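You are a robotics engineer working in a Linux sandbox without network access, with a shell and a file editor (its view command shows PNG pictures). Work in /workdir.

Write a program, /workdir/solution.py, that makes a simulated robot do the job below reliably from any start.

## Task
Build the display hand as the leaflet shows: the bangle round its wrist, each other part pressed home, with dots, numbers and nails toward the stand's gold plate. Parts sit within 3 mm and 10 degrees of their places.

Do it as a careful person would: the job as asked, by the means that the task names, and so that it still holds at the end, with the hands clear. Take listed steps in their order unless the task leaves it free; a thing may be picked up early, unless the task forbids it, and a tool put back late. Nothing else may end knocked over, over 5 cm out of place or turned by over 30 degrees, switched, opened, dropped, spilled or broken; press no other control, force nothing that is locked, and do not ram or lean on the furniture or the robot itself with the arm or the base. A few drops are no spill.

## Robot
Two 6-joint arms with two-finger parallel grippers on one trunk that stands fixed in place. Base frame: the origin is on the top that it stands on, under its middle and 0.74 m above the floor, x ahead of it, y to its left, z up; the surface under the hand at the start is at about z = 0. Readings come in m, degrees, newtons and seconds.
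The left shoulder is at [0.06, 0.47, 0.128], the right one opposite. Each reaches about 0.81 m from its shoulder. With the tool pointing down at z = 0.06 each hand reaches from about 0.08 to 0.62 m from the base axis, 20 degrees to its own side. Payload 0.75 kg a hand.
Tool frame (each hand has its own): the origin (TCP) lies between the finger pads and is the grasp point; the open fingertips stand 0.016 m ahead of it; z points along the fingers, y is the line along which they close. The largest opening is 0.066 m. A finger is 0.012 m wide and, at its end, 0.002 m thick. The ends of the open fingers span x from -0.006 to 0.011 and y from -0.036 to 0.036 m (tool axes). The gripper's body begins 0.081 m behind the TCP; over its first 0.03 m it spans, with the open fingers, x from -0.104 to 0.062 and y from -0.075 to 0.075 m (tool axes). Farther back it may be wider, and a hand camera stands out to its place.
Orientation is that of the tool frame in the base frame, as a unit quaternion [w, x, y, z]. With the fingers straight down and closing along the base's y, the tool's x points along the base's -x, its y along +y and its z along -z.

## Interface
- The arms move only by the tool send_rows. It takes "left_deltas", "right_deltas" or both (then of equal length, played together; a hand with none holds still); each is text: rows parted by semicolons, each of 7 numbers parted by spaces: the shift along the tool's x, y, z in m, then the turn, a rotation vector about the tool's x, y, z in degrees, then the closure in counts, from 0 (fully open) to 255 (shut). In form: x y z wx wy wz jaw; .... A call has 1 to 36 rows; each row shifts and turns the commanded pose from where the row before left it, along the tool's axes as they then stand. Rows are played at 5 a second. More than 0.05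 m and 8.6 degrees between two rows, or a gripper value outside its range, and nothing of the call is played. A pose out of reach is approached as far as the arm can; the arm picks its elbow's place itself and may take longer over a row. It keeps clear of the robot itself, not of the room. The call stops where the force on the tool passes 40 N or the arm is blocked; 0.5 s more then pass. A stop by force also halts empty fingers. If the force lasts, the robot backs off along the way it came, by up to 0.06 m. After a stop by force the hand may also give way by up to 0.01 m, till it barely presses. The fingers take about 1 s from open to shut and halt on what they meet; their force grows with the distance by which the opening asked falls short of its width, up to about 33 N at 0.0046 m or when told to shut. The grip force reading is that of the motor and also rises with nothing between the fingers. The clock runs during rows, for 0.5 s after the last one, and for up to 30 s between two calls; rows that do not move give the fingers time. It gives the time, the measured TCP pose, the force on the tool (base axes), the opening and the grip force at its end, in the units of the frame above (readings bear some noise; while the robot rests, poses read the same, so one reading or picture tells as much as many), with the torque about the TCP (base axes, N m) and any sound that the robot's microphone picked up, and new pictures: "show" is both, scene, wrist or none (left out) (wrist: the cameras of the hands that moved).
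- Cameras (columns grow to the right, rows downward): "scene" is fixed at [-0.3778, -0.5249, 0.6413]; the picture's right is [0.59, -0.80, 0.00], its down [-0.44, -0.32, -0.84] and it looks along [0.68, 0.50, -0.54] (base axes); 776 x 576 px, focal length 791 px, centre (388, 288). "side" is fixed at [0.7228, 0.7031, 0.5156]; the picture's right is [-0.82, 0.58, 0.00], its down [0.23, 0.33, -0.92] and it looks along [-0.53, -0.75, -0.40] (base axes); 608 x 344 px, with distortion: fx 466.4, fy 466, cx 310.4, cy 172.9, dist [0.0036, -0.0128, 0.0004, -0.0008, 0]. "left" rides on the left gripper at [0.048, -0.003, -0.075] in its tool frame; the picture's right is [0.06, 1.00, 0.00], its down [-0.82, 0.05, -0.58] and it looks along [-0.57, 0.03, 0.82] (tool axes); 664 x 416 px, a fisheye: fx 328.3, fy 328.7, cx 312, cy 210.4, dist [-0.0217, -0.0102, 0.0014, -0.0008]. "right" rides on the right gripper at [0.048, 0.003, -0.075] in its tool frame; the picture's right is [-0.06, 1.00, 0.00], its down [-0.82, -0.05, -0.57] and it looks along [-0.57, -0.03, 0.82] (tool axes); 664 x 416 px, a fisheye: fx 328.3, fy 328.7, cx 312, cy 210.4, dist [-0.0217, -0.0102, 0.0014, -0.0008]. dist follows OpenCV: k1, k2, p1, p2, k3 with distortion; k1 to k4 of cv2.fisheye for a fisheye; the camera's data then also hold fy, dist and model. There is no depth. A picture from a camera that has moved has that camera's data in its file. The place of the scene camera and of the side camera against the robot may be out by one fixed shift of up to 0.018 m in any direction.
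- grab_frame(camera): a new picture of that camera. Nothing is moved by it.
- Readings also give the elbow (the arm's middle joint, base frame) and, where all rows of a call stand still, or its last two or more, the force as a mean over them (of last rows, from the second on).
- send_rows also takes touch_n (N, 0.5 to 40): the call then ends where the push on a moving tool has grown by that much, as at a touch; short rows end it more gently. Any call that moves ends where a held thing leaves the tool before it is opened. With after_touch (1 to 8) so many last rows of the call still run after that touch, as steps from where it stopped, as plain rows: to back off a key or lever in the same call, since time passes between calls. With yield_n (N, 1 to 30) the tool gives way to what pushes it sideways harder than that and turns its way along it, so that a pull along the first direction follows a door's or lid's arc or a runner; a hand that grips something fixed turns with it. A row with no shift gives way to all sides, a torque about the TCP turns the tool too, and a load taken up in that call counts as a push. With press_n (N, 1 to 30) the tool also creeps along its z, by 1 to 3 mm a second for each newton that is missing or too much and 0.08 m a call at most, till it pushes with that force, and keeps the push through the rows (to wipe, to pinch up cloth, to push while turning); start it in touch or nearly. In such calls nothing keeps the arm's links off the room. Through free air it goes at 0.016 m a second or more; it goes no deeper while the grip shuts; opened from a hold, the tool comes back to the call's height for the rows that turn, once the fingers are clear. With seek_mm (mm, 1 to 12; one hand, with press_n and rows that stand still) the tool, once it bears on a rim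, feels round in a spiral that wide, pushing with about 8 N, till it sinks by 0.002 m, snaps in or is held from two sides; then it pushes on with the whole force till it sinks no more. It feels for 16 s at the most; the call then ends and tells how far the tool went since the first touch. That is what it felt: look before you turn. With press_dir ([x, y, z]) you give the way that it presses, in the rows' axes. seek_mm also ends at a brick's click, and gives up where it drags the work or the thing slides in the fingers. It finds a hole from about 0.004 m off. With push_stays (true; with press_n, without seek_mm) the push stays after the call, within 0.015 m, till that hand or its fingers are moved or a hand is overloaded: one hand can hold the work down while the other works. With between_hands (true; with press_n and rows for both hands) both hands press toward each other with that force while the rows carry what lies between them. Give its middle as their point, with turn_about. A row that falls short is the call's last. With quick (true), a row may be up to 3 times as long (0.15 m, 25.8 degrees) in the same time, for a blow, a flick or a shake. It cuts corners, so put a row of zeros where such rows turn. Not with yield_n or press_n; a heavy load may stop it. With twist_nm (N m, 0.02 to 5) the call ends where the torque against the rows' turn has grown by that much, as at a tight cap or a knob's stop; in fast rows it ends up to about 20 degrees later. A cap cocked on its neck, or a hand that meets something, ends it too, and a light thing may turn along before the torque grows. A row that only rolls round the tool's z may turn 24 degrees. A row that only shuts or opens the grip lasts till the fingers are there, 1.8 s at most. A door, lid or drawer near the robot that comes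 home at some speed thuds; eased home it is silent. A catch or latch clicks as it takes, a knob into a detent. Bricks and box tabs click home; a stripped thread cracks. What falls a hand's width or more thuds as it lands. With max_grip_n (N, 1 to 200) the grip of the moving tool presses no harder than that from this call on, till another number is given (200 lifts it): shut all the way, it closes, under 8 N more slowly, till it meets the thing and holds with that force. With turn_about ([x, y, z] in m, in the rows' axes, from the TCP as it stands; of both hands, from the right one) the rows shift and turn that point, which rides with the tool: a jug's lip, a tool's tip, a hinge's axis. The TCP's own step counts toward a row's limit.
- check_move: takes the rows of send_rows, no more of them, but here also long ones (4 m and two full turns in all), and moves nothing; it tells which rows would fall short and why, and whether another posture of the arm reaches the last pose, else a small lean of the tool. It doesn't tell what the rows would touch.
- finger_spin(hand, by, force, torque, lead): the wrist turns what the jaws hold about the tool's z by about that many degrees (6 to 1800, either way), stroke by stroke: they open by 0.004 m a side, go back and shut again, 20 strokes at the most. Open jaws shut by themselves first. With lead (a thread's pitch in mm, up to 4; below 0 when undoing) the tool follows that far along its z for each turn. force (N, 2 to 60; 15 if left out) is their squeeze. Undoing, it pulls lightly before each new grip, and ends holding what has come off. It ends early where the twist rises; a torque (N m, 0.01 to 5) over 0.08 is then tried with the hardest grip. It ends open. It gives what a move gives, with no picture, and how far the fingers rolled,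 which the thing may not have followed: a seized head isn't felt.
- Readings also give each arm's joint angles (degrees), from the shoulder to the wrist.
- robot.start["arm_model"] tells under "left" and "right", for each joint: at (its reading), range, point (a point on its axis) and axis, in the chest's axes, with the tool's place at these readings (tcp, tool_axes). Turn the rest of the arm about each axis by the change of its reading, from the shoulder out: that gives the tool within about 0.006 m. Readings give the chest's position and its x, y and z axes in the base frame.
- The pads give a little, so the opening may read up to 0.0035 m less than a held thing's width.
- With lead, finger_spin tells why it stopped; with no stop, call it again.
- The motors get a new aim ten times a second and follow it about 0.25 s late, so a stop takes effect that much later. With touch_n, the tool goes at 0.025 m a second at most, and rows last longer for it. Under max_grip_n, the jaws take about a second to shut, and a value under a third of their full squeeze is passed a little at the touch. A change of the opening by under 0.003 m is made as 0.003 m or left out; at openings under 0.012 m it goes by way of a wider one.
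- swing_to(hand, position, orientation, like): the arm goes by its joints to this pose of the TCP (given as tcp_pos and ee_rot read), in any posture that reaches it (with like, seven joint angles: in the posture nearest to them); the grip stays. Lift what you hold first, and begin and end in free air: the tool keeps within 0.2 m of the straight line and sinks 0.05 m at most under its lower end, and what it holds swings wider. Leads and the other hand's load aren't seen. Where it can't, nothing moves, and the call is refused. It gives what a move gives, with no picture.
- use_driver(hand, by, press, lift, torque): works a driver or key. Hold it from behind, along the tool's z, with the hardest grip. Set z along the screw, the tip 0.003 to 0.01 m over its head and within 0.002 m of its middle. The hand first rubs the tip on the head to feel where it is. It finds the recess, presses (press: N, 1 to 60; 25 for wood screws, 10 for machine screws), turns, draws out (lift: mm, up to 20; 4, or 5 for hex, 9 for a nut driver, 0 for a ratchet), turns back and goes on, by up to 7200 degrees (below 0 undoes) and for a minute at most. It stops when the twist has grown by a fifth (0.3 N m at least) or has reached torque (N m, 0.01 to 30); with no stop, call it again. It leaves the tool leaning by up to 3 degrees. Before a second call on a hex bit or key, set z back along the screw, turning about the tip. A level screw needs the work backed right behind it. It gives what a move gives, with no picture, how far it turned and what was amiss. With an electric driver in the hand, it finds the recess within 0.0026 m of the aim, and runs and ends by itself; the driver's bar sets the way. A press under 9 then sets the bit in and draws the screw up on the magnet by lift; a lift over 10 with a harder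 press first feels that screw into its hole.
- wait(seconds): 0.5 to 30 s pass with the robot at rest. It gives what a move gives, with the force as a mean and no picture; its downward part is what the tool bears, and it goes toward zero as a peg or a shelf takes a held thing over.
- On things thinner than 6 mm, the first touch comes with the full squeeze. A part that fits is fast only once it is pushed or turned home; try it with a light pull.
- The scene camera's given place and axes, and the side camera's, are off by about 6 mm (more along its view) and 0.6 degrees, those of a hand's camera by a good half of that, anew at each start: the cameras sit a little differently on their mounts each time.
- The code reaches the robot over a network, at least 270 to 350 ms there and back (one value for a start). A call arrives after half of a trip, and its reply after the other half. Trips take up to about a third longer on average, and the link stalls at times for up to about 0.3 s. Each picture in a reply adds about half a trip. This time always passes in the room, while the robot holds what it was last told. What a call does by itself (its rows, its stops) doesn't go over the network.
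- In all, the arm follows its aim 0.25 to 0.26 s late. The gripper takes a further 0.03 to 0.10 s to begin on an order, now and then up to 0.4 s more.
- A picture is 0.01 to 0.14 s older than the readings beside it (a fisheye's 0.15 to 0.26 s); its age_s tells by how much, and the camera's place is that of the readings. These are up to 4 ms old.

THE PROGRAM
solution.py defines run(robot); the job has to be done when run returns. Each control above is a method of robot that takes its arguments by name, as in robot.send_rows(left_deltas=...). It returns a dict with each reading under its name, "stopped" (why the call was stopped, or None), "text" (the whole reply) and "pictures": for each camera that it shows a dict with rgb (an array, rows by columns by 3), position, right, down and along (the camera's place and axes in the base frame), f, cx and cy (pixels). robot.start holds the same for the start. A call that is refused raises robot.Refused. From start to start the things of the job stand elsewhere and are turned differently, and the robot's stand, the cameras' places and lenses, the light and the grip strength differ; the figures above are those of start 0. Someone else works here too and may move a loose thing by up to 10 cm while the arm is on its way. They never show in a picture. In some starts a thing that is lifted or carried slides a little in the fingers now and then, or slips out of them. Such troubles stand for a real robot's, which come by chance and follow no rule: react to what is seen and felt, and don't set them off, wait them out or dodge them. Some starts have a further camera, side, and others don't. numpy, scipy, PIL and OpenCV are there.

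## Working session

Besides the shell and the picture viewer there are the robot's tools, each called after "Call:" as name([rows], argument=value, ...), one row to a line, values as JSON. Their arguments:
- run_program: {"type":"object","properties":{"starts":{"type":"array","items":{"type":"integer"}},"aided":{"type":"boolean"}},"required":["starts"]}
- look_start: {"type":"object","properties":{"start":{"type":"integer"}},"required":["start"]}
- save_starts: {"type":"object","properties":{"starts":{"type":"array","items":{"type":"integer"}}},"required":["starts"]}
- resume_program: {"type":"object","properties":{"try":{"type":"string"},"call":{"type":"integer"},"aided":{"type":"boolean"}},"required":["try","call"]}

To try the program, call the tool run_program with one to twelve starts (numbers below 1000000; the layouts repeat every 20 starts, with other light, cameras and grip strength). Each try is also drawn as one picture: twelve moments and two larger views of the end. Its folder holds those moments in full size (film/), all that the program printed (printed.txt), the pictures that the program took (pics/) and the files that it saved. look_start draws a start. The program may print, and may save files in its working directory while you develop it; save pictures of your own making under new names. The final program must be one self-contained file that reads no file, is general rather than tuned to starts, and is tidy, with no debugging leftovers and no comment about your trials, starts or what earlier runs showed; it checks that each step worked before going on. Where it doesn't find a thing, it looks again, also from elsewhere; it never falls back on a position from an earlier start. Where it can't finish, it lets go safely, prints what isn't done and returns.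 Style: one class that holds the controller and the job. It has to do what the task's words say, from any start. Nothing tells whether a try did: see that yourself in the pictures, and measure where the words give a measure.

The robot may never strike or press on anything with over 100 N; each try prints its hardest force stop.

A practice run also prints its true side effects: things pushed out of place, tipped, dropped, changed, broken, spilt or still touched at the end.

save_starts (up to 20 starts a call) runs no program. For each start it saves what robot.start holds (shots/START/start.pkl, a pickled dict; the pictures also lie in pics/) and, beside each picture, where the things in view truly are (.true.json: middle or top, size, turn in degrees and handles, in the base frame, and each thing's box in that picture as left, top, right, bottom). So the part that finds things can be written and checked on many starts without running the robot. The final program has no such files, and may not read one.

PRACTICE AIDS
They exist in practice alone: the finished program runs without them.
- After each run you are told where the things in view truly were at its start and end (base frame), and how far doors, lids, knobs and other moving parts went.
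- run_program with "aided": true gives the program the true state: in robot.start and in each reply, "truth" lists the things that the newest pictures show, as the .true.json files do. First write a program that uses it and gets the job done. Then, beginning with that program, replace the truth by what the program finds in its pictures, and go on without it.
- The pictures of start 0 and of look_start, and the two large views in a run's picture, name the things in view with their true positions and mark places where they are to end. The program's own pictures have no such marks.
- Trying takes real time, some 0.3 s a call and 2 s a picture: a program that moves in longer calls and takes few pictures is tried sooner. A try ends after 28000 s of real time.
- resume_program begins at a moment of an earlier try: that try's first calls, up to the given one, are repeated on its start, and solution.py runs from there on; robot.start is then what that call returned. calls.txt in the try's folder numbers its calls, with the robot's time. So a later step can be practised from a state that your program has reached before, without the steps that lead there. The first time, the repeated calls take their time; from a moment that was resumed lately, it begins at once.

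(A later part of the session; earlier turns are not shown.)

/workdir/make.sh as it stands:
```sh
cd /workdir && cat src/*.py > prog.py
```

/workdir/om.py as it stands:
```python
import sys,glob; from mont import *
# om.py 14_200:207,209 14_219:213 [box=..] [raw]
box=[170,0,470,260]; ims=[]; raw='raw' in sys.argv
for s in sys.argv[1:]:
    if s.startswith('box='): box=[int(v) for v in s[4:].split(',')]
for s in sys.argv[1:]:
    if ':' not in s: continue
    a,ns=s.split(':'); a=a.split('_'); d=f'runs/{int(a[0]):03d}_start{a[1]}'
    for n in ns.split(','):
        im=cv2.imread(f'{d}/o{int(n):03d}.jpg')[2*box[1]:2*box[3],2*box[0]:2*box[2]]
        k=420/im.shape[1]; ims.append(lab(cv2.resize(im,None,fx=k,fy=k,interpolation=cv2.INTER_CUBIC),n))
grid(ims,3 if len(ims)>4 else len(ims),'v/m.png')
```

```bash
cd /workdir && ls && wc -l src/*.py && cat final.sh stub.sh && head -c 1500 solution.py
```

```text
__pycache__
ba.py
ba1.py
ba2.py
cm.py
collect.py
crop.py
dbg.py
dbg017.py
dev.py
e1.py
e10.py
e11.py
e2.py
e3.py
e4.py
e5.py
e6.py
e7.py
e8.py
e9.py
ed.py
exp1.py
fake.py
final.sh
fk.sh
fk2.py
ins.py
jaw.py
jl.py
kin.py
lk.py
make.sh
mdl0.py
mdl1.py
mont.py
notes.py
nr.py
nt.sh
om.py
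p008.pkl
pics
pk.py
prog.py
prog007.py
prog014.py
prog015.py
prog016.py
prog017.py
prog018.py
prog027.py
prog028.py
rect.py
replay.py
rp.py
runs
shots
sm.py
snap.py
snap3.py
sol021.py
solution.py
src
src027
src_old
start0
stub.sh
t1.py
t10.py
t11.py
t12.py
t13.py
t14.py
t15.py
t16.py
t17.py
t18.py
t19.py
t2.py
t20.py
t21.py
t22.py
t23.py
t24.py
t25.py
t26.py
t27.py
t28.py
t29.py
t3.py
t30.py
t31.py
t32.py
t33.py
t34.py
t35.py
t36.py
t37.py
t38.py
t39.py
t4.py
t40.py
t41.py
t5.py
t50.py
t51.py
t52.py
t6.py
t60.py
t61.py
t62.py
t63.py
t64.py
t65.py
t66.py
t67.py
t68.py
t69.py
t7.py
t70.py
t8.py
t9.py
tl.py
tr.py
unwrap.py
v
vis.py
x1.py
x1.sh
x2.py
x3.py
x3.sh
x3stub.sh
   203 src/a_geom.py
   280 src/b_models.py
   305 src/c_vision.py
    25 src/d_misc.py
   589 src/e_core.py
   203 src/f_find.py
   111 src/f_iplan.py
   244 src/f_job.py
    80 src/g_main.py
  2040 total
cd /workdir && sh make.sh && grep -v '#dbg$' prog.py > solution.py && python3 -m pyflakes solution.py 2>/dev/null; python3 -c "import solution" && wc solution.py
cd /workdir && sh make.sh && printf "import sys; sys.path.insert(0,'/workdir')\nfrom dbg import *\ndef run(robot): dev_run(robot)\n" > solution.py
import sys; sys.path.insert(0,'/workdir')
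from x3 import *
def run(robot): dev_run(robot,X)
```

```bash
cd /workdir && python3 om.py 29_718:84,87,124,128 box=160,0,480,220; ls -la v/m.png
```

```text
-rw-r--r-- 1 agent agent 653814 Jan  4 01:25 v/m.png
```

View /workdir/v/m.png

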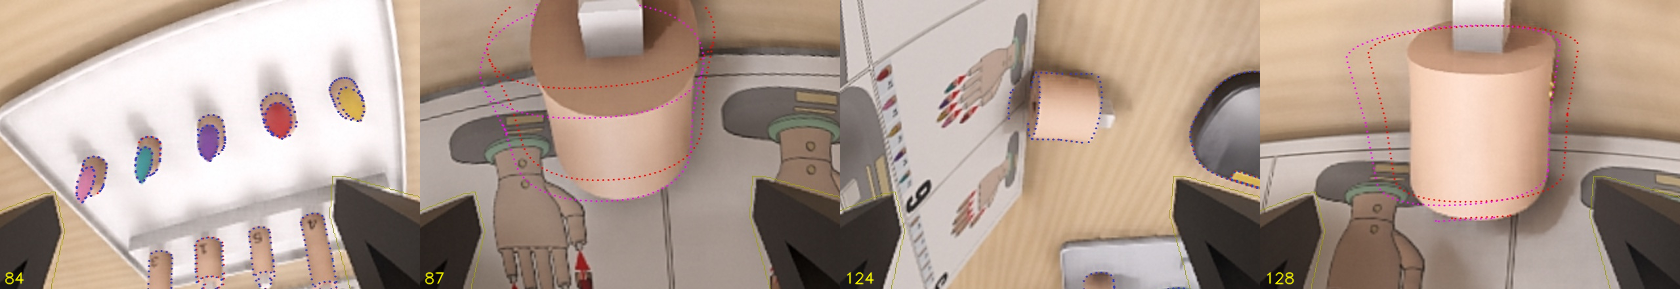

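```bash
cd /workdir && cat src/a_geom.py src/b_models.py
```

```text
"""Builds the display hand: the wrist, the bangle, the palm, the fingers and then their nails.

The outlines of the parts and of the jaws are matched in the hand cameras' pictures. One Kalman
filter holds where every part is and how each arm's readings differ from where it truly stands.
Each part is lined up over its seat, pressed till it snaps home and looked at once more. One that
has slipped or has been moved is searched for anew.
"""
from functools import lru_cache, partial
from itertools import combinations, compress, islice, product, takewhile
from types import SimpleNamespace as Record

import cv2
import numpy as np
from scipy.ndimage import gaussian_filter1d, uniform_filter1d
from scipy.optimize import linear_sum_assignment
from scipy.spatial import ConvexHull
from scipy.spatial.distance import cdist
from scipy.spatial.transform import Rotation

MM = 0.001
DEG = np.pi / 180
UP = np.array([0.0, 0.0, 1.0])


def changed(record, **fields):
    return Record(**{**vars(record), **fields})


# ---------------------------------------------------------------- rigid motions

def frame(shift=(0, 0, 0), turn=(0, 0, 0)):
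    pose = np.eye(4)
    pose[:3, :3] = cv2.Rodrigues(np.array(turn, float))[0]
    pose[:3, 3] = shift
    return pose


def from_axes(axes, position):
    return frame(position, Rotation.from_matrix(np.array(axes).T).as_rotvec())


def upright(x, y, z, yaw=0.0):
    return frame((x, y, z), (0, 0, yaw))


def pointing(azimuth, tilt=0.0, roll=0.0):
    """A tool that points down, its camera looking toward the azimuth, its tip swung ahead by tilt."""
    return (frame(turn=(0, 0, azimuth)) @ frame(turn=(roll, 0, 0))
            @ frame(turn=(0, np.pi - tilt, 0)))


def inverse(pose):
    back = np.eye(4)
    back[:3, :3] = pose[:3, :3].T
    back[:3, 3] = -pose[:3, :3].T @ pose[:3, 3]
    return back


def apply(pose, points):
    return np.asarray(points) @ pose[:3, :3].T + pose[:3, 3]


def moved(pose, step):
    """The pose after a shift and a turn along its own axes."""
    return pose @ frame(step[:3], step[3:])


def step_to(start, end):
    between = inverse(start) @ end
    return np.r_[between[:3, 3], cv2.Rodrigues(between[:3, :3])[0].ravel()]


def shifted(pose, shift):
    return frame(shift) @ pose


def apart(pose, other):
    return np.linalg.norm(pose[:3, 3] - other[:3, 3])


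def adjoint(pose):
    turn, (x, y, z) = pose[:3, :3], pose[:3, 3]
    result = np.zeros((6, 6))
    result[:3, :3] = result[3:, 3:] = turn
    result[:3, 3:] = np.array([[0, -z, y], [z, 0, -x], [-y, x, 0]]) @ turn
    return result


def yaw_of(pose):
    return np.arctan2(pose[1, 0], pose[0, 0])


def wrapped(angle, period=2 * np.pi):
    return (angle + period / 2) % period - period / 2


def unit(vectors):
    return vectors / np.maximum(np.linalg.norm(vectors, axis=-1, keepdims=True), 1e-12)


def doubt(*sigmas):
    """A pose's covariance from three deviations in mm and three in degrees."""
    return np.diag(np.square(np.array(sigmas) * ([MM] * 3 + [DEG] * 3)))


def levelled(pose, spread):
    """A doubt given along the room's axes, as one along a pose's own."""
    turn = np.kron(np.eye(2), pose[:3, :3])
    return turn.T @ spread @ turn


def stands(pose):
    """True for a part that is upright or leans on something, False for one that lies."""
    return pose[2, 2] > 0.4


# ---------------------------------------------------------------- the arms

JOINTS = [0, 1, 3, 4, 5, 6]
STIFFNESS = np.array([43.0, 265.0, 227.0, 14.0, 60.0, 10.0])  # N m per radian
LAG_RISING = np.array([0.17, -0.2, 0.1, 0.27, 0.1, 0.3]) * DEG  # command less reading
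LAG_FALLING = np.array([-0.17, -1.35, -0.95, -0.27, -0.3, -0.3]) * DEG
JOINT_ERROR = np.array([1.0, 0.7, 0.7, 3.0, 2.5, 3.0]) * DEG  # of the readings
OPENING = 0.066
WRIST = np.array([0.0, 0.0, -0.2])  # where its axes meet, in the tool frame


def chain_of(start, hand):
    """The arm's joint axes and its tool, seen from its shoulder."""
    model = start["arm_model"][hand]
    chest = from_axes(start["chest axes"], start["chest position"])
    points = apply(chest, np.array(model["point"])[JOINTS])
    shoulder = frame(points[1])
    return Record(
        shoulder=shoulder, points=points - points[1],
        axes=unit(np.array(model["axis"])[JOINTS] @ chest[:3, :3].T),
        rest=np.array(model["at"])[JOINTS] * DEG, limits=np.array(model["range"])[JOINTS] * DEG,
        tool=inverse(shoulder) @ chest @ from_axes(model["tool_axes"], model["tcp"]))


def forward(chain, joints):
    """The tool's pose from the shoulder, and its steps along its own axes for each joint."""
    link = np.eye(4)
    points, axes = [], []
    for point, axis, angle in zip(chain.points, chain.axes, joints - chain.rest):
        points.append(apply(link, point))
        axes.append(link[:3, :3] @ axis)
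        hinge = frame(turn=axis * angle)
        hinge[:3, 3] = point - hinge[:3, :3] @ point
        link = link @ hinge
    tool = link @ chain.tool
    rates = np.cross(axes, tool[:3, 3] - np.array(points))
    return tool, np.r_[(rates @ tool[:3, :3]).T, (np.array(axes) @ tool[:3, :3]).T]


def backward(chain, tool, seed=None):
    """Joint angles for a tool pose from the shoulder, elbow up; None if out of reach."""
    joints = seed
    if seed is None:
        wrist = apply(tool, WRIST)
        length = np.linalg.norm(chain.points[[1, 4]] - chain.points[2], axis=1).sum()
        if np.linalg.norm(wrist) > length + 0.03:
            return None
        joints = np.array([chain.axes[0, 2] * np.arctan2(wrist[1], wrist[0]), 0.2, 1.4, 0, 1.4, 0])
        pose, rates = forward(chain, joints)
        joints[5] = rates[5, 5] * step_to(pose, tool)[5]
    for _ in range(14):
        pose, rates = forward(chain, joints)
        miss = step_to(pose, tool)
        if np.abs(miss).max() < 2e-5:
            return joints if seed is not None else np.r_[joints[:5], wrapped(joints[5])]
        change = np.linalg.solve(rates.T @ rates + 1e-7 * np.eye(6), rates.T @ miss)
        joints = joints + change / max(1.0, np.abs(change).max() / 0.5)
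    return None


def heft(chain, joints):
    """How each joint's lag compares with its usual one: the shoulder's grows with the arm's reach."""
    reach = np.hypot(*apply(forward(chain, joints)[0], 0.6 * WRIST)[:2])
    return np.array([1, max(reach - 0.065, 0.1) / 0.3, 1, 1, 1, 1])


def forearm_clears(chain, joints, cloud):
    tool, rates = forward(chain, joints)
    length = rates[3:, 3] * (chain.axes[3] @ (chain.points[2] - chain.points[4]))
    points = apply(chain.shoulder @ tool, WRIST + np.outer(np.linspace(0, 1, 8), length))
    return cdist(points, cloud).min() > 55 * MM


def allowed(chain, joints):
    """Away from the joints' stops, from a straight or folded elbow and from a straight wrist."""
    return (joints is not None and 24 * DEG < joints[2] < 150 * DEG and joints[4] > 15 * DEG
            and np.all(joints > chain.limits[:, 0] + 5 * DEG)
            and np.all(joints < chain.limits[:, 1] - 5 * DEG))


def strain(joints):
    """A cost for postures that come near those limits."""
    _, _, elbow, forearm, _, roll = joints / DEG
    return (max(0, 50 - elbow) ** 2 / 150 + max(0, elbow - 130) ** 2 / 200
            + (forearm / 75) ** 2 + (roll / 220) ** 2)


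# ---------------------------------------------------------------- shapes, in mm
# Every part has its origin on its seat, z up, its front toward -y and the thumb's side toward -x.

# How an edge shows, going outward: the weight of any change, then of more light, warmth and red.
CUES = np.array([[1, 0, 0, 0], [0, 1, 0, 0], [0, -1, 0, 0], [0, 0, 1, 0], [0, 0, -1, 0],
                 [0, 0, 0.7, 0.7], [0.5, 0, -0.5, -0.5]])
ANY, DARK, BRIGHT, PALE, WARM, GREEN, SKIN = range(7)
UNSEEN = -1

# A finger's length, its radii from foot to top, its nail tip's radius and its socket on the palm.
DIGITS = {
    "thumb": (30, (9.34, 8.91, 9.18, 8.47), 8.3, (-56, 0, 46)),
    "little": (34, (7.03, 6.74, 6.92, 6.41), 6.33, (31.5, 0, 84)),
    "index": (44, (7.95, 7.64, 7.96, 7.37), 7.22, (-31.5, 0, 84)),
    "ring": (50, (7.78, 7.42, 7.68, 7.06), 6.96, (10.5, 0, 84)),
    "middle": (57, (8.29, 7.96, 8.17, 7.56), 7.35, (-10.5, 0, 84)),
}
# Colours as warmth and redness, and the colour of each finger's nail on the leaflet.
TINTS = {"black": (0.03, 0.01), "skin": (0.33, 0.05), "jade": (-0.17, -0.55), "red": (0.9, 0.85),
         "pink": (0.25, 0.58), "gold": (0.68, -0.32), "purple": (-0.15, 0.9), "teal": (-0.48, -0.52)}
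POLISH = {"thumb": "red", "index": "pink", "middle": "gold", "ring": "purple", "little": "teal"}
# On which side of the table each kind of part is looked for first.
SIDES = {"stand": 0, "wrist": 1, "bangle": 1, "palm": 1, "finger": -1, "nail": -1}


def oval(z, a, b=None, power=2.0, x=0.0, y=0.0, corners=32):
    angle = np.arange(corners) * 2 * np.pi / corners
    circle = np.c_[np.cos(angle), np.sin(angle)]
    flat = np.sign(circle) * np.abs(circle) ** (2 / power) * (a, b or a) + (x, y)
    return np.c_[flat, np.full(corners, z)]


def oblong(z, a, b=None, x=0.0, y=0.0):
    flat = np.array([[1, 1], [-1, 1], [-1, -1], [1, -1]]) * (a, b or a) + (x, y)
    return np.c_[flat, np.full(4, z)]


def hull_of(points, skin=False, floor=0.0):
    planes = ConvexHull(points, qhull_options="QJ").equations
    middle = (points.min(0) + points.max(0)) / 2
    return Record(planes=planes[np.unique(planes.round(3), axis=0, return_index=True)[1]],
                  corners=points, middle=middle, skin=skin, floor=floor,
                  radius=np.linalg.norm(points - middle, axis=1).max())


def loft(rings, cue, top=UNSEEN, foot=None, closed=False):
    """The mesh edges of a body skinned over a stack of rings; cue tells how its outline shows."""
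    rings = np.array(rings, float) * MM
    size = rings.shape[1]
    ahead = np.roll(rings, -1, 1)
    faces = unit(np.cross(ahead[1:] - rings[:-1], rings[1:] - ahead[:-1]))
    lid = np.tile([0.0, 0.0, 1.0], (1, size, 1))
    bands = np.r_[faces[-1:], faces, faces[:1]] if closed else np.r_[-lid, faces, lid]
    start, end, one, other = (np.concatenate(pair).reshape(-1, 3) for pair in (
        (rings, rings[:-1]), (ahead, rings[1:]), (bands[:-1], np.roll(faces, 1, 1)),
        (bands[1:], faces)))
    outline, crease = np.full(len(start), cue), np.full(len(start), UNSEEN)
    outline[:size] = cue if foot is None else foot
    crease[(len(rings) - 1) * size:len(rings) * size] = top
    blocks = [rings[:, np.arange(k, k + 5) % size] for k in range(0, size, 4)] if closed else [rings]
    return Record(start=start, end=end, one=one, other=other, out=one + other, outline=outline,
                  crease=crease, hulls=[hull_of(block.reshape(-1, 3), cue == SKIN) for block in blocks])


def lines(start, end, out, facing, cue):
    """Edges drawn on a face, seen from the side that it is facing."""
    count = len(start)
    facing = np.tile(np.array(facing, float), (count, 1))
    return Record(start=np.array(start) * MM, end=np.array(end) * MM, one=facing, other=facing,
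                  out=np.array(out, float), outline=np.full(count, UNSEEN),
                  crease=np.full(count, cue), hulls=[])


def patch(ring, cue):
    ahead = np.roll(ring, -1, 0)
    return lines(ring, ahead, np.cross(ahead - ring, (0, 0, 1)), (0, 0, 1), cue)


def big_peg(z):
    peg = loft([oblong(z, 10.16, 6.15), oblong(z + 14.3, 10.16, 6.15), oblong(z + 16, 8.9, 5.1)],
               BRIGHT, foot=UNSEEN)
    peg.outline[12:16] = UNSEEN
    return peg


def shape_of(*pieces):
    shape = Record(**{key: np.concatenate([getattr(piece, key) for piece in pieces]) for key in
                      ("start", "end", "one", "other", "out", "outline", "crease")})
    shape.piece = np.concatenate([np.full(len(p.start), i) for i, p in enumerate(pieces)])
    shape.hulls = [(i, hull) for i, piece in enumerate(pieces) for hull in piece.hulls]
    points = np.concatenate([shape.start + share * (shape.end - shape.start)
                             for share in (0, 0.25, 0.5, 0.75)])
    shape.cloud = points[np.unique((points / (3 * MM)).round(), axis=0, return_index=True)[1]]
    return shape


def stand_shape():
    body = [oval(z, 78.4 - inset, 56 - inset, 2.95, corners=64)
            for z, inset in ((0, 0.8), (15.4, 0), (17, 1.5), (18, 4))]
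    return shape_of(loft(body, DARK), big_peg(18), patch(oblong(18.15, 22.5, 5.6, y=-46.8), WARM))


def wrist_shape():
    body = [oval(z, a, b, 2.25, corners=40)
            for z, a, b in ((0, 27.8, 20.95), (20, 25.95, 19.2), (40, 26.2, 19.1))]
    return shape_of(loft(body, SKIN, top=BRIGHT), big_peg(40))


def bangle_shape():
    rings = [oval(6 + 6.1 * np.sin(a), 33.85 + 4.37 * np.cos(a) - 2.49 * np.sin(a) ** 2, corners=40)
             for a in np.linspace(-np.pi, np.pi, 13)]
    return shape_of(loft(rings, GREEN, closed=True))


def palm_shape():
    body = [oval(z, a, b, power, corners=40) for z, a, b, power in (
        (0, 25.7, 19, 2.33), (10, 29.4, 18.8, 2.33), (22, 34.8, 17.7, 2.57), (36, 38.7, 16, 2.81),
        (50, 41.1, 14.35, 2.81), (66, 42, 12.5, 3.8), (84, 42, 10.2, 4.74))]
    ball = [oval(z, a, b, x=x) for z, a, b, x in (
        (12, 14.2, 14.2, -27.1), (20, 16.5, 15, -35), (28, 17, 14, -43.2), (37, 13.9, 11.9, -52.1),
        (46, 10.3, 10.3, -56))]
    sockets = [patch(oblong(z - 0.4, 3.95, 3.15, x=x), DARK) for *_, (x, _, z) in DIGITS.values()]
    return shape_of(loft(body, SKIN, top=ANY), loft(ball, SKIN, top=ANY), *sockets)


def finger_shape(length, radii):
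    body = [oval(length * k / 3, radius) for k, radius in enumerate(radii)]
    upper = [oblong(length + z, 3.2 - inset, 2.35 - inset) for z, inset in ((0, 0), (6.1, 0), (7.6, 0.85))]
    lower = [oblong(-10.7, 3.6, 2.8), oblong(0, 3.7, 2.9)]
    return shape_of(loft(body, SKIN, top=ANY), loft(upper, PALE, foot=UNSEEN), loft(lower, UNSEEN))


def nail_shape(radius):
    body = [oval(0, radius - 0.1)] + [oval(12.3 + 10.5 * np.sin(a), radius * np.cos(a))
                                      for a in np.linspace(0, 1.5, 7)]
    plate = [oval(z, radius * wide, 2.05 * thick, y=1.5 - radius, corners=16) for z, wide, thick in
             zip(np.linspace(8.4, 34, 5), (0.41, 0.79, 0.74, 0.58, 0.05), (0.6, 1, 1, 0.8, 0.2))]
    return shape_of(loft(body, SKIN), loft(plate, ANY))


# The gripper in its tool frame. A jaw's sections: z, then x from and to, y from and to past the opening.
JAW = ((15.9, -2.8, 6.9, 0, 1.8), (-10, -12.3, 12.1, 2.6, 13.3), (-40, -23.3, 20, 5.7, 27),
       (-81, -30, 30, 5.7, 35))
PINCH = np.array([2.0, 0.0, 13.0]) * MM
TIPS = np.array([2.0, 0.0, 15.9]) * MM
EXTREMES = np.array([(0, 0, 16), (0, 75, -81), (0, -75, -81), (-104, 0, -95), (70, 0, -70)]) * MM


def jaw_edges(width):
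    """Tip, inner and outer edge of both jaws, as the hand's camera sees them."""
    half = width / MM / 2
    start = np.array([[5, half, 15.9], [-3.4, half + 0.2, 14.2], [11.3, half + 11.5, -6.1]])
    end = np.array([[-0.8, half, 15.9], [-21.2, half + 5.1, -34.4], [7.2, half + 2.4, 14.6]])
    out = np.array([[0, -1, 0], [0, -1, 0], [1, 1, 1]])
    return shape_of(*(lines(start * flip, end * flip, out * flip, (0, 0, 0), DARK)
                      for flip in ((1, 1, 1), (1, -1, 1))))


def jaw_shadow(width, side):
    """A jaw's outline with a rim round it, for leaving it out of the picture."""
    corners = np.array([[-30, 6.6, -62], [-3.2, -0.6, 16.5], [7.6, -0.6, 16.5], [7.6, 2.2, 16.5],
                        [12.8, 14, -9.5], [14, 24, -23], [20, 90, -52], [-10, 90, -90]])
    return (corners + (0, width / MM / 2, 0)) * (1, side, 1) * MM


@lru_cache
def gripper_hulls(width):
    half = width / MM / 2
    jaw = np.array([(x, half + y, z) for z, *span in JAW for x in span[:2] for y in span[2:]])
    boxes = [np.array(list(product(*span)), float) for span in (
        ((-38, 38), (-75, 75), (-120, -81)), ((-104, 62), (-42, 42), (-170, -81)),
        ((30, 70), (-25, 25), (-90, -62)))]
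    return ([hull_of(points * MM) for points in (jaw, jaw * (1, -1, 1))]
            + [hull_of(points * MM, floor=12 * MM) for points in boxes])


def mark_of(centre, size, beside, facing, cue, strength):
    """A mark that tells a part's front: points on it and on either side of it."""
    points = np.array(list(product(*[np.linspace(-1, 1, 5)] * 3))) * size + centre
    return Record(points=np.array([points, points + beside, points - beside]) * MM,
                  facing=np.array(facing), cue=cue, strength=strength)


def part_list():
    """For each part: its looks, what it goes on and where, how deep, and where it is pinched."""
    parts = {}

    def add(name, kind, shape, tint, spots, mark, floor, host=None, seat=(0, 0, 0), depth=0,
            pinches=(), width=0):
        parts[name] = Record(
            kind=kind, shape=shape, tint=np.array(TINTS[tint]), spots=np.array(spots) * MM, mark=mark,
            floor=floor * MM, host=host, seat=frame(np.array(seat) * MM), depth=depth * MM,
            pinches=np.array(pinches) * MM, width=width * MM, side=SIDES[kind])

    add("stand", "stand", stand_shape(), "black", oval(18, 62, 32, corners=8),
        mark_of((0, -46.8, 18), (7, 3, 0), (33, 0, 0), (0, 0, 1), WARM, 0.13), 0)
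    add("wrist", "wrist", wrist_shape(), "skin", np.r_[oval(30, 19, 12, corners=6), oval(8, 19, 12, corners=4)],
        mark_of((0, -19.6, 28), (2, 0, 2), (9, 0, 0), (0, -1, 0), WARM, 0.13), 4,
        "stand", (0, 0, 18), 16, [(0, 0, 45.5)], 12.3)
    add("bangle", "bangle", bangle_shape(), "jade", oval(6, 33.85, corners=8), None, 4,
        "stand", (0, 0, 18), 56, [(0, 33.85, 7.8), (0, -33.85, 7.8)], 8.7)
    add("palm", "palm", palm_shape(), "skin", [(0, 0, 20), (-25, 0, 60), (25, 0, 60), (-48, 0, 33)],
        None, 4, "wrist", (0, 0, 40), 16, [(0, 0, 72)], 24)
    for name, (length, radii, _, socket) in DIGITS.items():
        add(name, "finger", finger_shape(length, radii), "skin", [(0, 0, 3), (0, 0, length / 3)],
            mark_of((0, -radii[0] + 0.4, 8), (2.5, 0, 2.8), (0, 0, 6.3), (0, -1, 0), DARK, 0.07), 17,
            "palm", socket, 11, [(0, 0, length - 9), (0, 0, length - 5)], 2 * radii[3] + 0.3)
    for name, (length, _, radius, _) in DIGITS.items():
        add(name + " nail", "nail", nail_shape(radius), POLISH[name],
            [(x, 1 - radius, z) for x in (-1.5, 1.5) for z in (22, 27)], None, 4,
            name, (0, 0, length), 8, [(0, 0, 5), (0, 0, 6.5)], 2 * radius + 0.2)
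    return parts


def rests_of(part, fallen):
    """The poses in which a part may stand, or lie if it has fallen, seen from the table beneath it."""
    turns = {"stand": range(0, 360, 15), "wrist": range(0, 180, 20), "palm": range(0, 360, 15),
             "nail": range(0, 360, 45)}.get(part.kind, [90])
    rests = [upright(0, 0, part.floor, turn * DEG) for turn in turns]
    lying = {"wrist": (23, 90, [0]), "palm": (22, 96, [0, 180]), "nail": (9.5, 90, [0, 70, -70, 180])}
    if fallen and part.kind in lying:
        height, pitch, rolls = lying[part.kind]
        rests += [upright(0, 0, height * MM, turn * DEG) @ frame(turn=(pitch * DEG, 0, 0))
                  @ upright(0, 0, 0, roll * DEG) for turn, roll in product(range(0, 360, 15), rolls)]
    return rests


def grasps_of_fallen(part, above):
    """The jaws come from the part's side that is above. The palm is too wide for them but at its thumb."""
    up = np.sign(above) * np.pi / 2
    if part.kind == "wrist":
        holds = [(0, (0, 0, 25), 0, up, 52 * MM)]
    elif part.kind == "palm":
        holds = [(2, (-54.3, 0, 42), -20, share * up, 23 * MM) for share in (1.37, 1.44)]
        holds += [(4, (-51.5, 0, 36.4), -65, up, 22.5 * MM)]
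    else:
        holds = [(abs(side) / 20, (0, 0, 8), 0, above + side * DEG, part.width) for side in (0, 22, -22)]
    tilts = (50, 56, 61, 70, 80, 100, -48, -53, -80, -100)
    for (awkward, pinch, slant, azimuth, width), tilt in product(holds, tilts):
        spot = frame(np.array(pinch) * MM, (0, slant * DEG, 0))
        way = pointing(azimuth + np.pi * (tilt > 0), tilt * DEG)
        yield awkward + abs(tilt) / 30, spot @ way @ frame(UP * MM - PINCH), width


def grasps_of(part, pose):
    """How the jaws may hold a part that is at a pose: how awkward that is, their pose on it, their width."""
    if not stands(pose):
        yield from grasps_of_fallen(part, np.arctan2(pose[2, 1], pose[2, 0]))
        return
    azimuths = range(0, 360, 15) if part.kind in ("finger", "nail") else (0, 180)
    rolls = (0, -7, 7) if part.kind == "palm" else (0,)
    for pinch, azimuth, tilt, roll in product(part.pinches, azimuths, (0, 6, 12, 19, 26, 34), rolls):
        awkward = ((tilt - 4) / 16) ** 2 + abs(roll) / 3 + (pinch[2] - part.pinches[0, 2]) / (5 * MM)
        if part.kind == "bangle":
            roll = -20 * np.sign(pinch[1]) * np.cos(azimuth * DEG)
        way = pointing(azimuth * DEG, tilt * DEG, roll * DEG)
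        yield awkward, frame(pinch) @ way @ frame(-PINCH), part.width


def leaning(part, pose, grasp):
    """A part that is held very aslant is stood down aslant too. All but the palm right themselves."""
    if grasp[2, 2] < -0.73 or not stands(pose):
        return pose
    axis = unit(np.cross(UP, grasp[:3, 2]))
    lean = frame(turn=(60 * DEG * np.sign(axis[0]), 0, 0) if part.kind == "palm" else 12 * DEG * axis)
    return pose @ shifted(lean, -UP * apply(lean, part.shape.cloud)[:, 2].min())


def tipping(part, pose, grasp):
    """Poses of the jaws that raise a leaning palm over the edge of its foot. Toward the end it hinges
    between them, so that they keep off the table."""
    if part.kind != "palm" or not np.isclose(pose[2, 2], 0.5):
        return []
    side = np.sign(pose[2, 1])
    edge = np.array([0, -19 * MM * side, 0])
    hinge = np.sign(grasp[2, 0]) * (np.arcsin(-grasp[2, 2]) - 24 * DEG)
    return [pose @ frame(edge, (-56 * DEG * side * share, 0, 0)) @ frame(-edge) @ grasp
            @ frame(PINCH, (0, hinge * share ** 2, 0)) @ frame(-PINCH) for share in np.linspace(0.2, 1, 5)]
```

```bash
cd /workdir && cat src/f_find.py src/f_iplan.py
```

```text
    # ------------------------------------------------------------ finding

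    def vantage(self, point, distance, slope, azimuth):
        """Takes the camera to see a point from about that far, off the vertical and from that side."""
        arm = self.arm
        bulk, cloud = self.load_of(OPENING), self.obstacles(self.load)
        mount = self.pose(arm.camera, arm.jaws)[:3, 3]
        for less, turn, back in sorted(product((0, 12, 24), (0, 20, -20, 40, -40, 65, -65), (0, 40, 80)),
                                       key=lambda o: 2 * o[0] + abs(o[1]) + o[2] / 2):
            sight = pointing(azimuth + turn * DEG, (slope - less) * DEG)
            jaws = sight @ frame(turn=(0, 17 * DEG, 0))
            jaws[:3, 3] = point - (distance + back * MM) * sight[:3, 2] - jaws[:3, :3] @ mount
            inside = self.beyond(apply(jaws, EXTREMES)).max() <= max(0, self.beyond(point) - 0.04)
            if (inside and jaws[0, 3] > 0.04 + 0.15 * abs(jaws[1, 3]) and self.reaches(arm, jaws) is not None
                    and clearance(jaws, bulk, cloud) > 2 * ROOM):
                self.travel(jaws)
                self.note('vantage', arm.hand, point / MM, distance, slope - less, '%.0f' % (azimuth / DEG + turn), back)  #dbg
                if self.load is None and arm.opening < OPENING:
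                    self.grip(OPENING)
                absent = self.look()
                return changed(arm.view, absent=absent)
        return None

    def unexplained(self, view):
        """A view with the known parts left out, but for those that another may lie on or in."""
        hidden = view.hidden.copy()
        for name in set(self.known()) - {"stand", "bangle"}:
            pixels = project(view, apply(self.pose(name, view.camera), self.parts[name].shape.cloud))
            cv2.fillConvexPoly(hidden, cv2.convexHull(pixels.round().astype(np.int32)), 1)
        return changed(view, hidden=hidden)

    def candidates(self, view, name, centre, radius):
        """Where a part may be in a picture: each place with its fit and a score."""
        part, camera, options = self.parts[name], self.pose(view.camera), []
        fallen = name in self.strayed and name != "stand"
        level = (1.5, 0.3, 0.3) if not fallen else (12, 12, 12) if name == "bangle" else (4, 6, 6)
        rests, relief, count = rests_of(part, fallen), None, 7 if name in DIGITS else 3
        if name in DIGITS and name in self.homes:
            rests = [upright(0, 0, part.floor, yaw_of(self.homes[name]))]
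        elif fallen:
            relief, count = relief_of([(hull, self.pose(other)) for other in ["stand"] + self.built[:2]
                                       for _, hull in self.parts[other].shape.hulls]), 50
        view = self.aspect(view, name)
        for pose in scan(self.unexplained(view), camera, part, rests, relief, centre, radius, count):
            roll = doubt(0, 0, 0, 0, 0, 25 * (part.kind == "nail" and not stands(pose)))
            for aside, turn in ((3, 10), (1, 6)):
                self.place(name, None, pose, levelled(pose, doubt(aside, aside, *level, turn)) + roll)
                fit = self.fitted(view, name)
                if fit is None or fit.quality < 0.45:
                    break
                pose = camera @ fit.pose
                if not fallen:
                    pose = upright(*pose[:2, 3], part.floor, yaw_of(pose))
                if relief is not None and np.percentile(sunk(part, pose, relief), 90) > 3 * MM:
                    break
            else:
                colour = colouring(view, part, apply(fit.pose, part.spots)[:, None])[0]
                options.append(Record(name=name, fit=fit, pose=pose, score=fit.quality * min(1, colour + 0.3),
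                                      spread=levelled(pose, doubt(30, 30, *level, 10)) + roll))
        return options

    def empty(self, pose):
        """True if more than once nothing could be had there."""
        return sum(apart(pose, miss) < 14 * MM for miss in self.misses) > 1

    def possible(self, name, pose):
        """False for a place behind the robot or on the leaflet, taken by another part, or found empty."""
        afar = name in self.homes and not 0 < pose[0, 3] < self.bounds[0] + 0.035
        taken = any(apart(pose, self.pose(other)) < 14 * MM
                    for other in self.known() if other not in self.built + ["stand"])
        return not (afar or taken or self.empty(pose))

    def discover(self, view, names, centre, radius, least):
        """Gives each part its own place among those in a picture. Returns the parts that got one."""
        places, best = [], {}
        for name in names:
            for option in self.candidates(view, name, centre, radius):
                if option.score > 0.4 and self.possible(name, option.pose):
                    if all(apart(option.pose, other) > 16 * MM for other in places):
                        places.append(option.pose)
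                    key = names.index(name), np.argmin([apart(option.pose, other) for other in places])
                    best[key] = max(option, best.get(key, option), key=lambda o: o.score)
        scores = np.zeros((len(names), len(places)))
        for key, option in best.items():
            scores[key] = option.score
        self.note('  scores', [n[:3] for n in names], (scores * 100).astype(int).tolist())  #dbg
        pairs = [key for key in zip(*linear_sum_assignment(-scores)) if scores[key] > least]
        chosen = [best[key] for key in pairs
                  if len(pairs) == len(names) or scores[key] == scores[:, key[1]].max()]
        for option in chosen:
            self.place(option.name, None, option.pose, option.spread)
            self.fuse(view.camera, option.name, option.fit)
            self.last_seen[option.name] = self.pose(option.name)
            self.dbg_fit(view, option.name, option.fit)  #dbg
        return [option.name for option in chosen]

    def line_up(self, view, names):
        """Small parts that were set out in a row all face across it, which tells their turn best.
        Returns the parts in groups that face alike."""
        kind = self.parts[names[0]].kind
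        mates = [name for name in names + self.known() if self.parts[name].kind == kind
                 and self.nodes[name].parent is None and stands(self.pose(name))]
        spots = np.array([self.pose(name)[:2, 3] for name in mates])
        row = max([np.abs((spots - a) @ (unit(b - a)[::-1] * (1, -1))) < 2.5 * MM
                   for a, b in combinations(spots, 2)], key=np.sum, default=[])
        if np.sum(row) < 3:
            return [[name] for name in names]
        mates = list(compress(mates, row))
        along = np.linalg.svd(spots[row] - spots[row].mean(0))[2][0]
        votes = sum(self.pose(name)[:2, 0] * (1 if name in names else 5) for name in mates)
        yaw, lined = np.arctan2(*(along * np.sign(along @ votes))[::-1]), []
        for name in mates:
            turn = wrapped(yaw - yaw_of(self.pose(name)))
            self.note('  row', name, '%.0f' % (turn / DEG))  #dbg
            alike = abs(wrapped(turn, np.pi)) < 25 * DEG if kind == "finger" else abs(turn) < 8 * DEG
            if alike or name not in self.strayed:
                self.spin(name, turn)
                self.loosen(name, doubt(1, 1, 0, 0, 0, 40))
                self.fuse(view.camera, name, Record(at=self.pose(name, view.camera), pull=np.zeros(6),
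                                                    info=np.diag([0, 0, 0, 0, 0, 1 / DEG ** 2])))
                self.see(view, name)
                lined += [name] * (name in names)
        return [lined] * bool(lined) + [[name] for name in names if name not in lined]

    def turn_to_front(self, view, names):
        """Settles by their marks which way round parts stand that face alike. False if that stays open."""
        if self.parts[names[0]].mark is None or not stands(self.pose(names[0])):
            return True
        front, back = (np.mean([
            marking(view, self.parts[name], self.pose(name, view.camera) @ upright(0, 0, 0, turn),
                    self.in_the_way(view, name)) for name in names]) for turn in (0, np.pi))
        if names == ["stand"] and "stand" in self.strayed:
            unturned = self.pose("stand")[:3, 0] @ self.strayed["stand"][:3, 0] > 0
            front, back = front + 0.7 * unturned, back + 0.7 * (not unturned)
        self.note('  marks', names, '%.1f %.1f' % (front, back))  #dbg
        for name in names if back > front else []:
            self.spin(name, np.pi)
        back, front = sorted([front, back])
        return front > max(1, 1.5 * back) or names == ["wrist"] and front == UNSURE and back < 0.15

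    def inspect(self, names, glimpsed):
        """Looks at parts of one kind from near by, from side to side till all have shown their fronts.
        One that has strayed must show in the same place from a second side."""
        centre = np.mean([self.last_seen[name][:3, 3] for name in glimpsed], 0)
        outward = centre - (self.arm.chain.shoulder[:3, 3] if names == ["stand"] else 0)
        azimuth = np.arctan2(outward[1], outward[0]) / (1 if names == ["stand"] else 3)
        views = (self.vantage(centre + UP * 20 * MM, 0.22, 42, azimuth + turn * DEG)
                 for turn in (0, 50, -50, 100, -100))
        unsure = set()
        for view in filter(None, views):
            self.found -= unsure & set(view.absent)
            seen = self.discover(view, [name for name in names if name not in self.found], centre, 0.11, 0.6)
            for group in self.line_up(view, seen) if seen else []:
                if self.turn_to_front(view, group):
                    self.found.update(group)
            unsure = set(seen) & set(self.strayed)
            if len(self.found & set(names)) >= len(glimpsed) and not unsure:
                return

    def survey(self, spot, names):
        """Looks for parts round a spot on the table: from high up, then from near by."""
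        if self.load is None and abs(spot[1]) > 0.08:
            self.use(self.arms["left" if spot[1] > 0 else "right"])
        outward = spot - self.arm.chain.shoulder[:3, 3]
        view = self.vantage(spot, 0.34, 22, np.arctan2(outward[1], outward[0] + 0.1))
        missing = [name for name in names if name not in self.found]
        least = 0.6 if names == ["stand"] else 0.49
        glimpsed = self.discover(view, missing, spot, 0.17, least) if view else []
        for kind in dict.fromkeys(self.parts[name].kind for name in glimpsed):
            self.inspect(*([name for name in group if self.parts[name].kind == kind]
                           for group in (missing, glimpsed)))
        self.stake_out()

    def sits(self, name):
        """True if a part that got lost over its seat turns out to have dropped onto it."""
        if (name == "stand" or name not in self.strayed or self.empty(self.seat(name))
                or apart(self.strayed[name], self.seat(name)) > self.parts[name].depth + 30 * MM):
            return False
        self.look()
        self.perch(name)
        fit = self.fitted(self.arm.view, name)
        self.dbg_fit(self.arm.view, name, fit)  #dbg
        if fit is not None and fit.count > 35 and fit.quality > 0.7:
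            self.fuse(self.arm.camera, name, fit)
            self.found.add(name)
        return name in self.found

    def fellows(self, name):
        return [other for other, part in self.parts.items() if part.side == self.parts[name].side]

    def locate(self, name):
        """Searches the table for a part, first where it is likely. True once it is found."""
        side = self.parts[name].side
        likely = self.last_seen.get(name, upright(0.23 + 0.04 * abs(side), 0.25 * side, 0))
        likely = np.clip(likely[:3, 3], (0.1, -1, 0), (self.bounds[0], 1, 0))
        grid = np.array(list(product((0.15, 0.33), np.linspace(-0.36, 0.36, 5), [0])))
        spots = [likely] + sorted(grid, key=lambda spot: np.linalg.norm(spot - likely))
        for offset, spot in product([(0, 0, 0), (0.03, 0.04, 0), (0, -0.04, 0)], spots):
            if name in self.found or self.sits(name):
                break
            self.survey(spot + offset, self.fellows(name))
        return name in self.found

    # ------------------------------------------------------------ planning

    def seat(self, name, above=0.0):
        part = self.parts[name]
        return self.pose(part.host) @ part.seat @ frame(UP * above)

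    def free_rests(self, name):
        """Where a part may be set down: on a tray clear of its pegs, or on the table between the trays.
        A finger can only stand in its own hole."""
        if name in DIGITS:
            return [self.homes[name]]
        trays = np.array([home[:2, 3] for other, home in self.homes.items() if other != "stand"])
        size = np.linalg.norm(self.parts[name].shape.cloud[:, :2], axis=1).max()
        table = np.array(list(product(np.arange(0.12, self.bounds[0] - 0.03 - size, 0.03),
                                      self.homes["stand"][1, 3] + np.linspace(-0.09, 0.09, 5))))
        spots = [apply(home, (0, 35 * MM * (other != "bangle"), 0)) for other, home in self.homes.items()
                 if other in self.fellows(name) and self.parts[other].kind in ("bangle", "nail")]
        spots += [np.r_[spot, 0] for spot in table[cdist(table, trays).min(1) > size + 60 * MM]]
        cloud = self.obstacles(name)[:, :2]
        spots = [spot for spot in spots if cdist([spot[:2]], cloud).min() > size + 12 * MM]
        return [upright(*spot, turn * DEG) for spot, turn in product(spots, range(0, 360, 45))]

    def holds(self, name, pose):
        """All ways of holding a part that is at a pose, as moves that have no stops yet."""
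        return [Record(arm=arm, grasp=grasp, width=width, cost=awkward + (arm is not self.arm), stops=[])
                for arm in self.arms.values() for awkward, grasp, width in grasps_of(self.parts[name], pose)]

    def risk(self, pose):
        """A cost for jaws that reach outside the work, or go where they have failed before."""
        near = [np.abs(step_to(pose, other) / ([0.02] * 3 + [0.4] * 3)).max() < 1 for other in self.shunned]
        return np.sum((self.beyond(apply(pose, EXTREMES)) / 0.025) ** 2) + 3 * sum(near)

    def via(self, name, moves, rests=None):
        """Adds a stop to those moves that reach it with room for the jaws: a rest, or else the seat."""
        part, cloud, seated, kept = self.parts[name], self.obstacles(name), rests is None, []
        rise = part.depth + 2 * GAP if seated else LIFT
        for move, pose in product(moves, [self.seat(name)] if seated else rests):
            pose = leaning(part, pose, move.grasp)
            jaws = [shifted(pose, UP * height) @ move.grasp for height in (0, rise, rise + 12 * MM)]
            jaws += tipping(part, pose, move.grasp)
            joints = self.reaches(move.arm, jaws[1]) if pose[1, 3] * move.arm.side > -0.17 else None
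            if joints is None or any(self.reaches(move.arm, there, joints) is None for there in jaws):
                continue
            bulk = self.bulk(move.width + 2 * SPARE[part.kind][seated])
            room = min(clearance(there, bulk, cloud) for there in jaws[:2] + jaws[3:])
            risk = self.risk(jaws[0])
            cost = strain(joints) + risk + max(0, 5 - room / MM) ** 2 / 4
            if not seated:
                cost += 1.5 * (apart(pose, self.pose("stand")) < 0.15)
                cost += 30 * (name == "bangle") * max(abs(jaws[0][2, 1]) - 0.35, 0)
            elif name != "bangle":
                cost += np.sum((30 * self.bend(move.arm, joints, pose[:3, 3]) / (5 * DEG)) ** 2)
            if room > 0.5 * MM and risk < 25 and forearm_clears(move.arm.chain, joints, cloud):
                stop = Record(pose=pose, rise=rise, bulk=bulk, seated=seated)
                kept.append(changed(move, cost=move.cost + cost, stops=[stop] + move.stops))
        return sorted(kept, key=lambda move: move.cost)

    def cheapest(self, name, moves):
        """The first of some moves with a way into free air from each of its stops, loaded and empty."""
        cloud, own = self.obstacles(name), self.parts[name].shape.cloud

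        def can_leave(move, stop):
            jaws, loaded = stop.pose @ move.grasp, self.bulk(move.width, name, inverse(move.grasp))
            return (self.way_out(move.arm, jaws, stop.bulk, np.r_[cloud, apply(stop.pose, own)])
                    and self.way_out(move.arm, shifted(jaws, UP * stop.rise), loaded, cloud))

        return next((move for move in moves[:60] if all(can_leave(move, stop) for stop in move.stops)), None)

    def relay(self, name, poses, onward):
        """The best move that takes a part from one of its poses to where one of the onward moves begins."""
        relays = []
        for later in takewhile(lambda _: len(relays) < 4, onward[:60]):
            resting = self.via(name, self.holds(name, poses[0]), [later.stops[0].pose])
            move = self.cheapest(name, self.via(name, resting, poses)[:5])
            if move and self.cheapest(name, [later]):
                relays.append((move.cost + later.cost, move))
        if relays: self.note('plan RELAY', np.array([r[0] for r in relays]))  #dbg
        return min(relays, key=lambda relay: relay[0])[1] if relays else None

    def righting(self, name, here, rests):
        """A move that stands a fallen part up anywhere, or else lays it where that can be done."""
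        holds = self.holds(name, here)
        raising = self.via(name, [hold for hold in holds if self.via(name, [hold], [here])], rests)
        move = self.cheapest(name, self.via(name, raising[:60], [here]))
        if move:
            return move
        slanting = [hold for hold in holds if self.via(name, [hold], rests[:16])]
        flat = max(rests_of(self.parts[name], True), key=lambda pose: pose[2, :3] @ here[2, :3])
        return self.relay(name, [here], self.via(name, slanting, [rest @ flat for rest in rests]))

    def plan(self, name):
        """Chooses an arm and a grasp that take a part to its seat. If no good grasp reaches both, or
        the part has fallen over, the move only takes it to a rest."""
        here, rests = self.pose(name), self.free_rests(name)
        turns = [here @ upright(0, 0, 0, turn * DEG) for turn in range(0, 360, 30 if name == "bangle" else 360)]
        seating = self.via(name, self.holds(name, np.eye(4)))
        move = self.cheapest(name, self.via(name, seating, turns)) if stands(here) else None
        if name not in DIGITS:
            worth = move.cost - 10 if move else np.inf
            good = (hold for hold in seating if hold.cost < worth and self.cheapest(name, [hold]))
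            onward = [later for later in self.via(name, list(islice(good, 6)), rests) if later.cost < worth]
            move = self.relay(name, turns, onward) or move
        if not move and not stands(here):
            move = self.righting(name, here, rests)
        if not move:
            self.misses += [here] * (name in self.strayed)
            self.lose(name)
            raise RuntimeError("no grasp reaches both the part and its seat")
        self.note('plan', name, 'cost %.2f' % move.cost, 'risk %.1f %.1f' % tuple(self.risk(s.pose @ move.grasp) for s in move.stops), move.arm.hand, '' if move.stops[1].seated else 'TO %s up %.2f' % (move.stops[1].pose[:3, 3] / MM, move.stops[1].pose[2, 2]), 'at', move.grasp[:3, 3] / MM, 'z', move.grasp[:3, 2], 'y', move.grasp[:3, 1], 'q', self.reaches(move.arm, move.stops[1].pose @ move.grasp) / DEG)  #dbg
        return move
```

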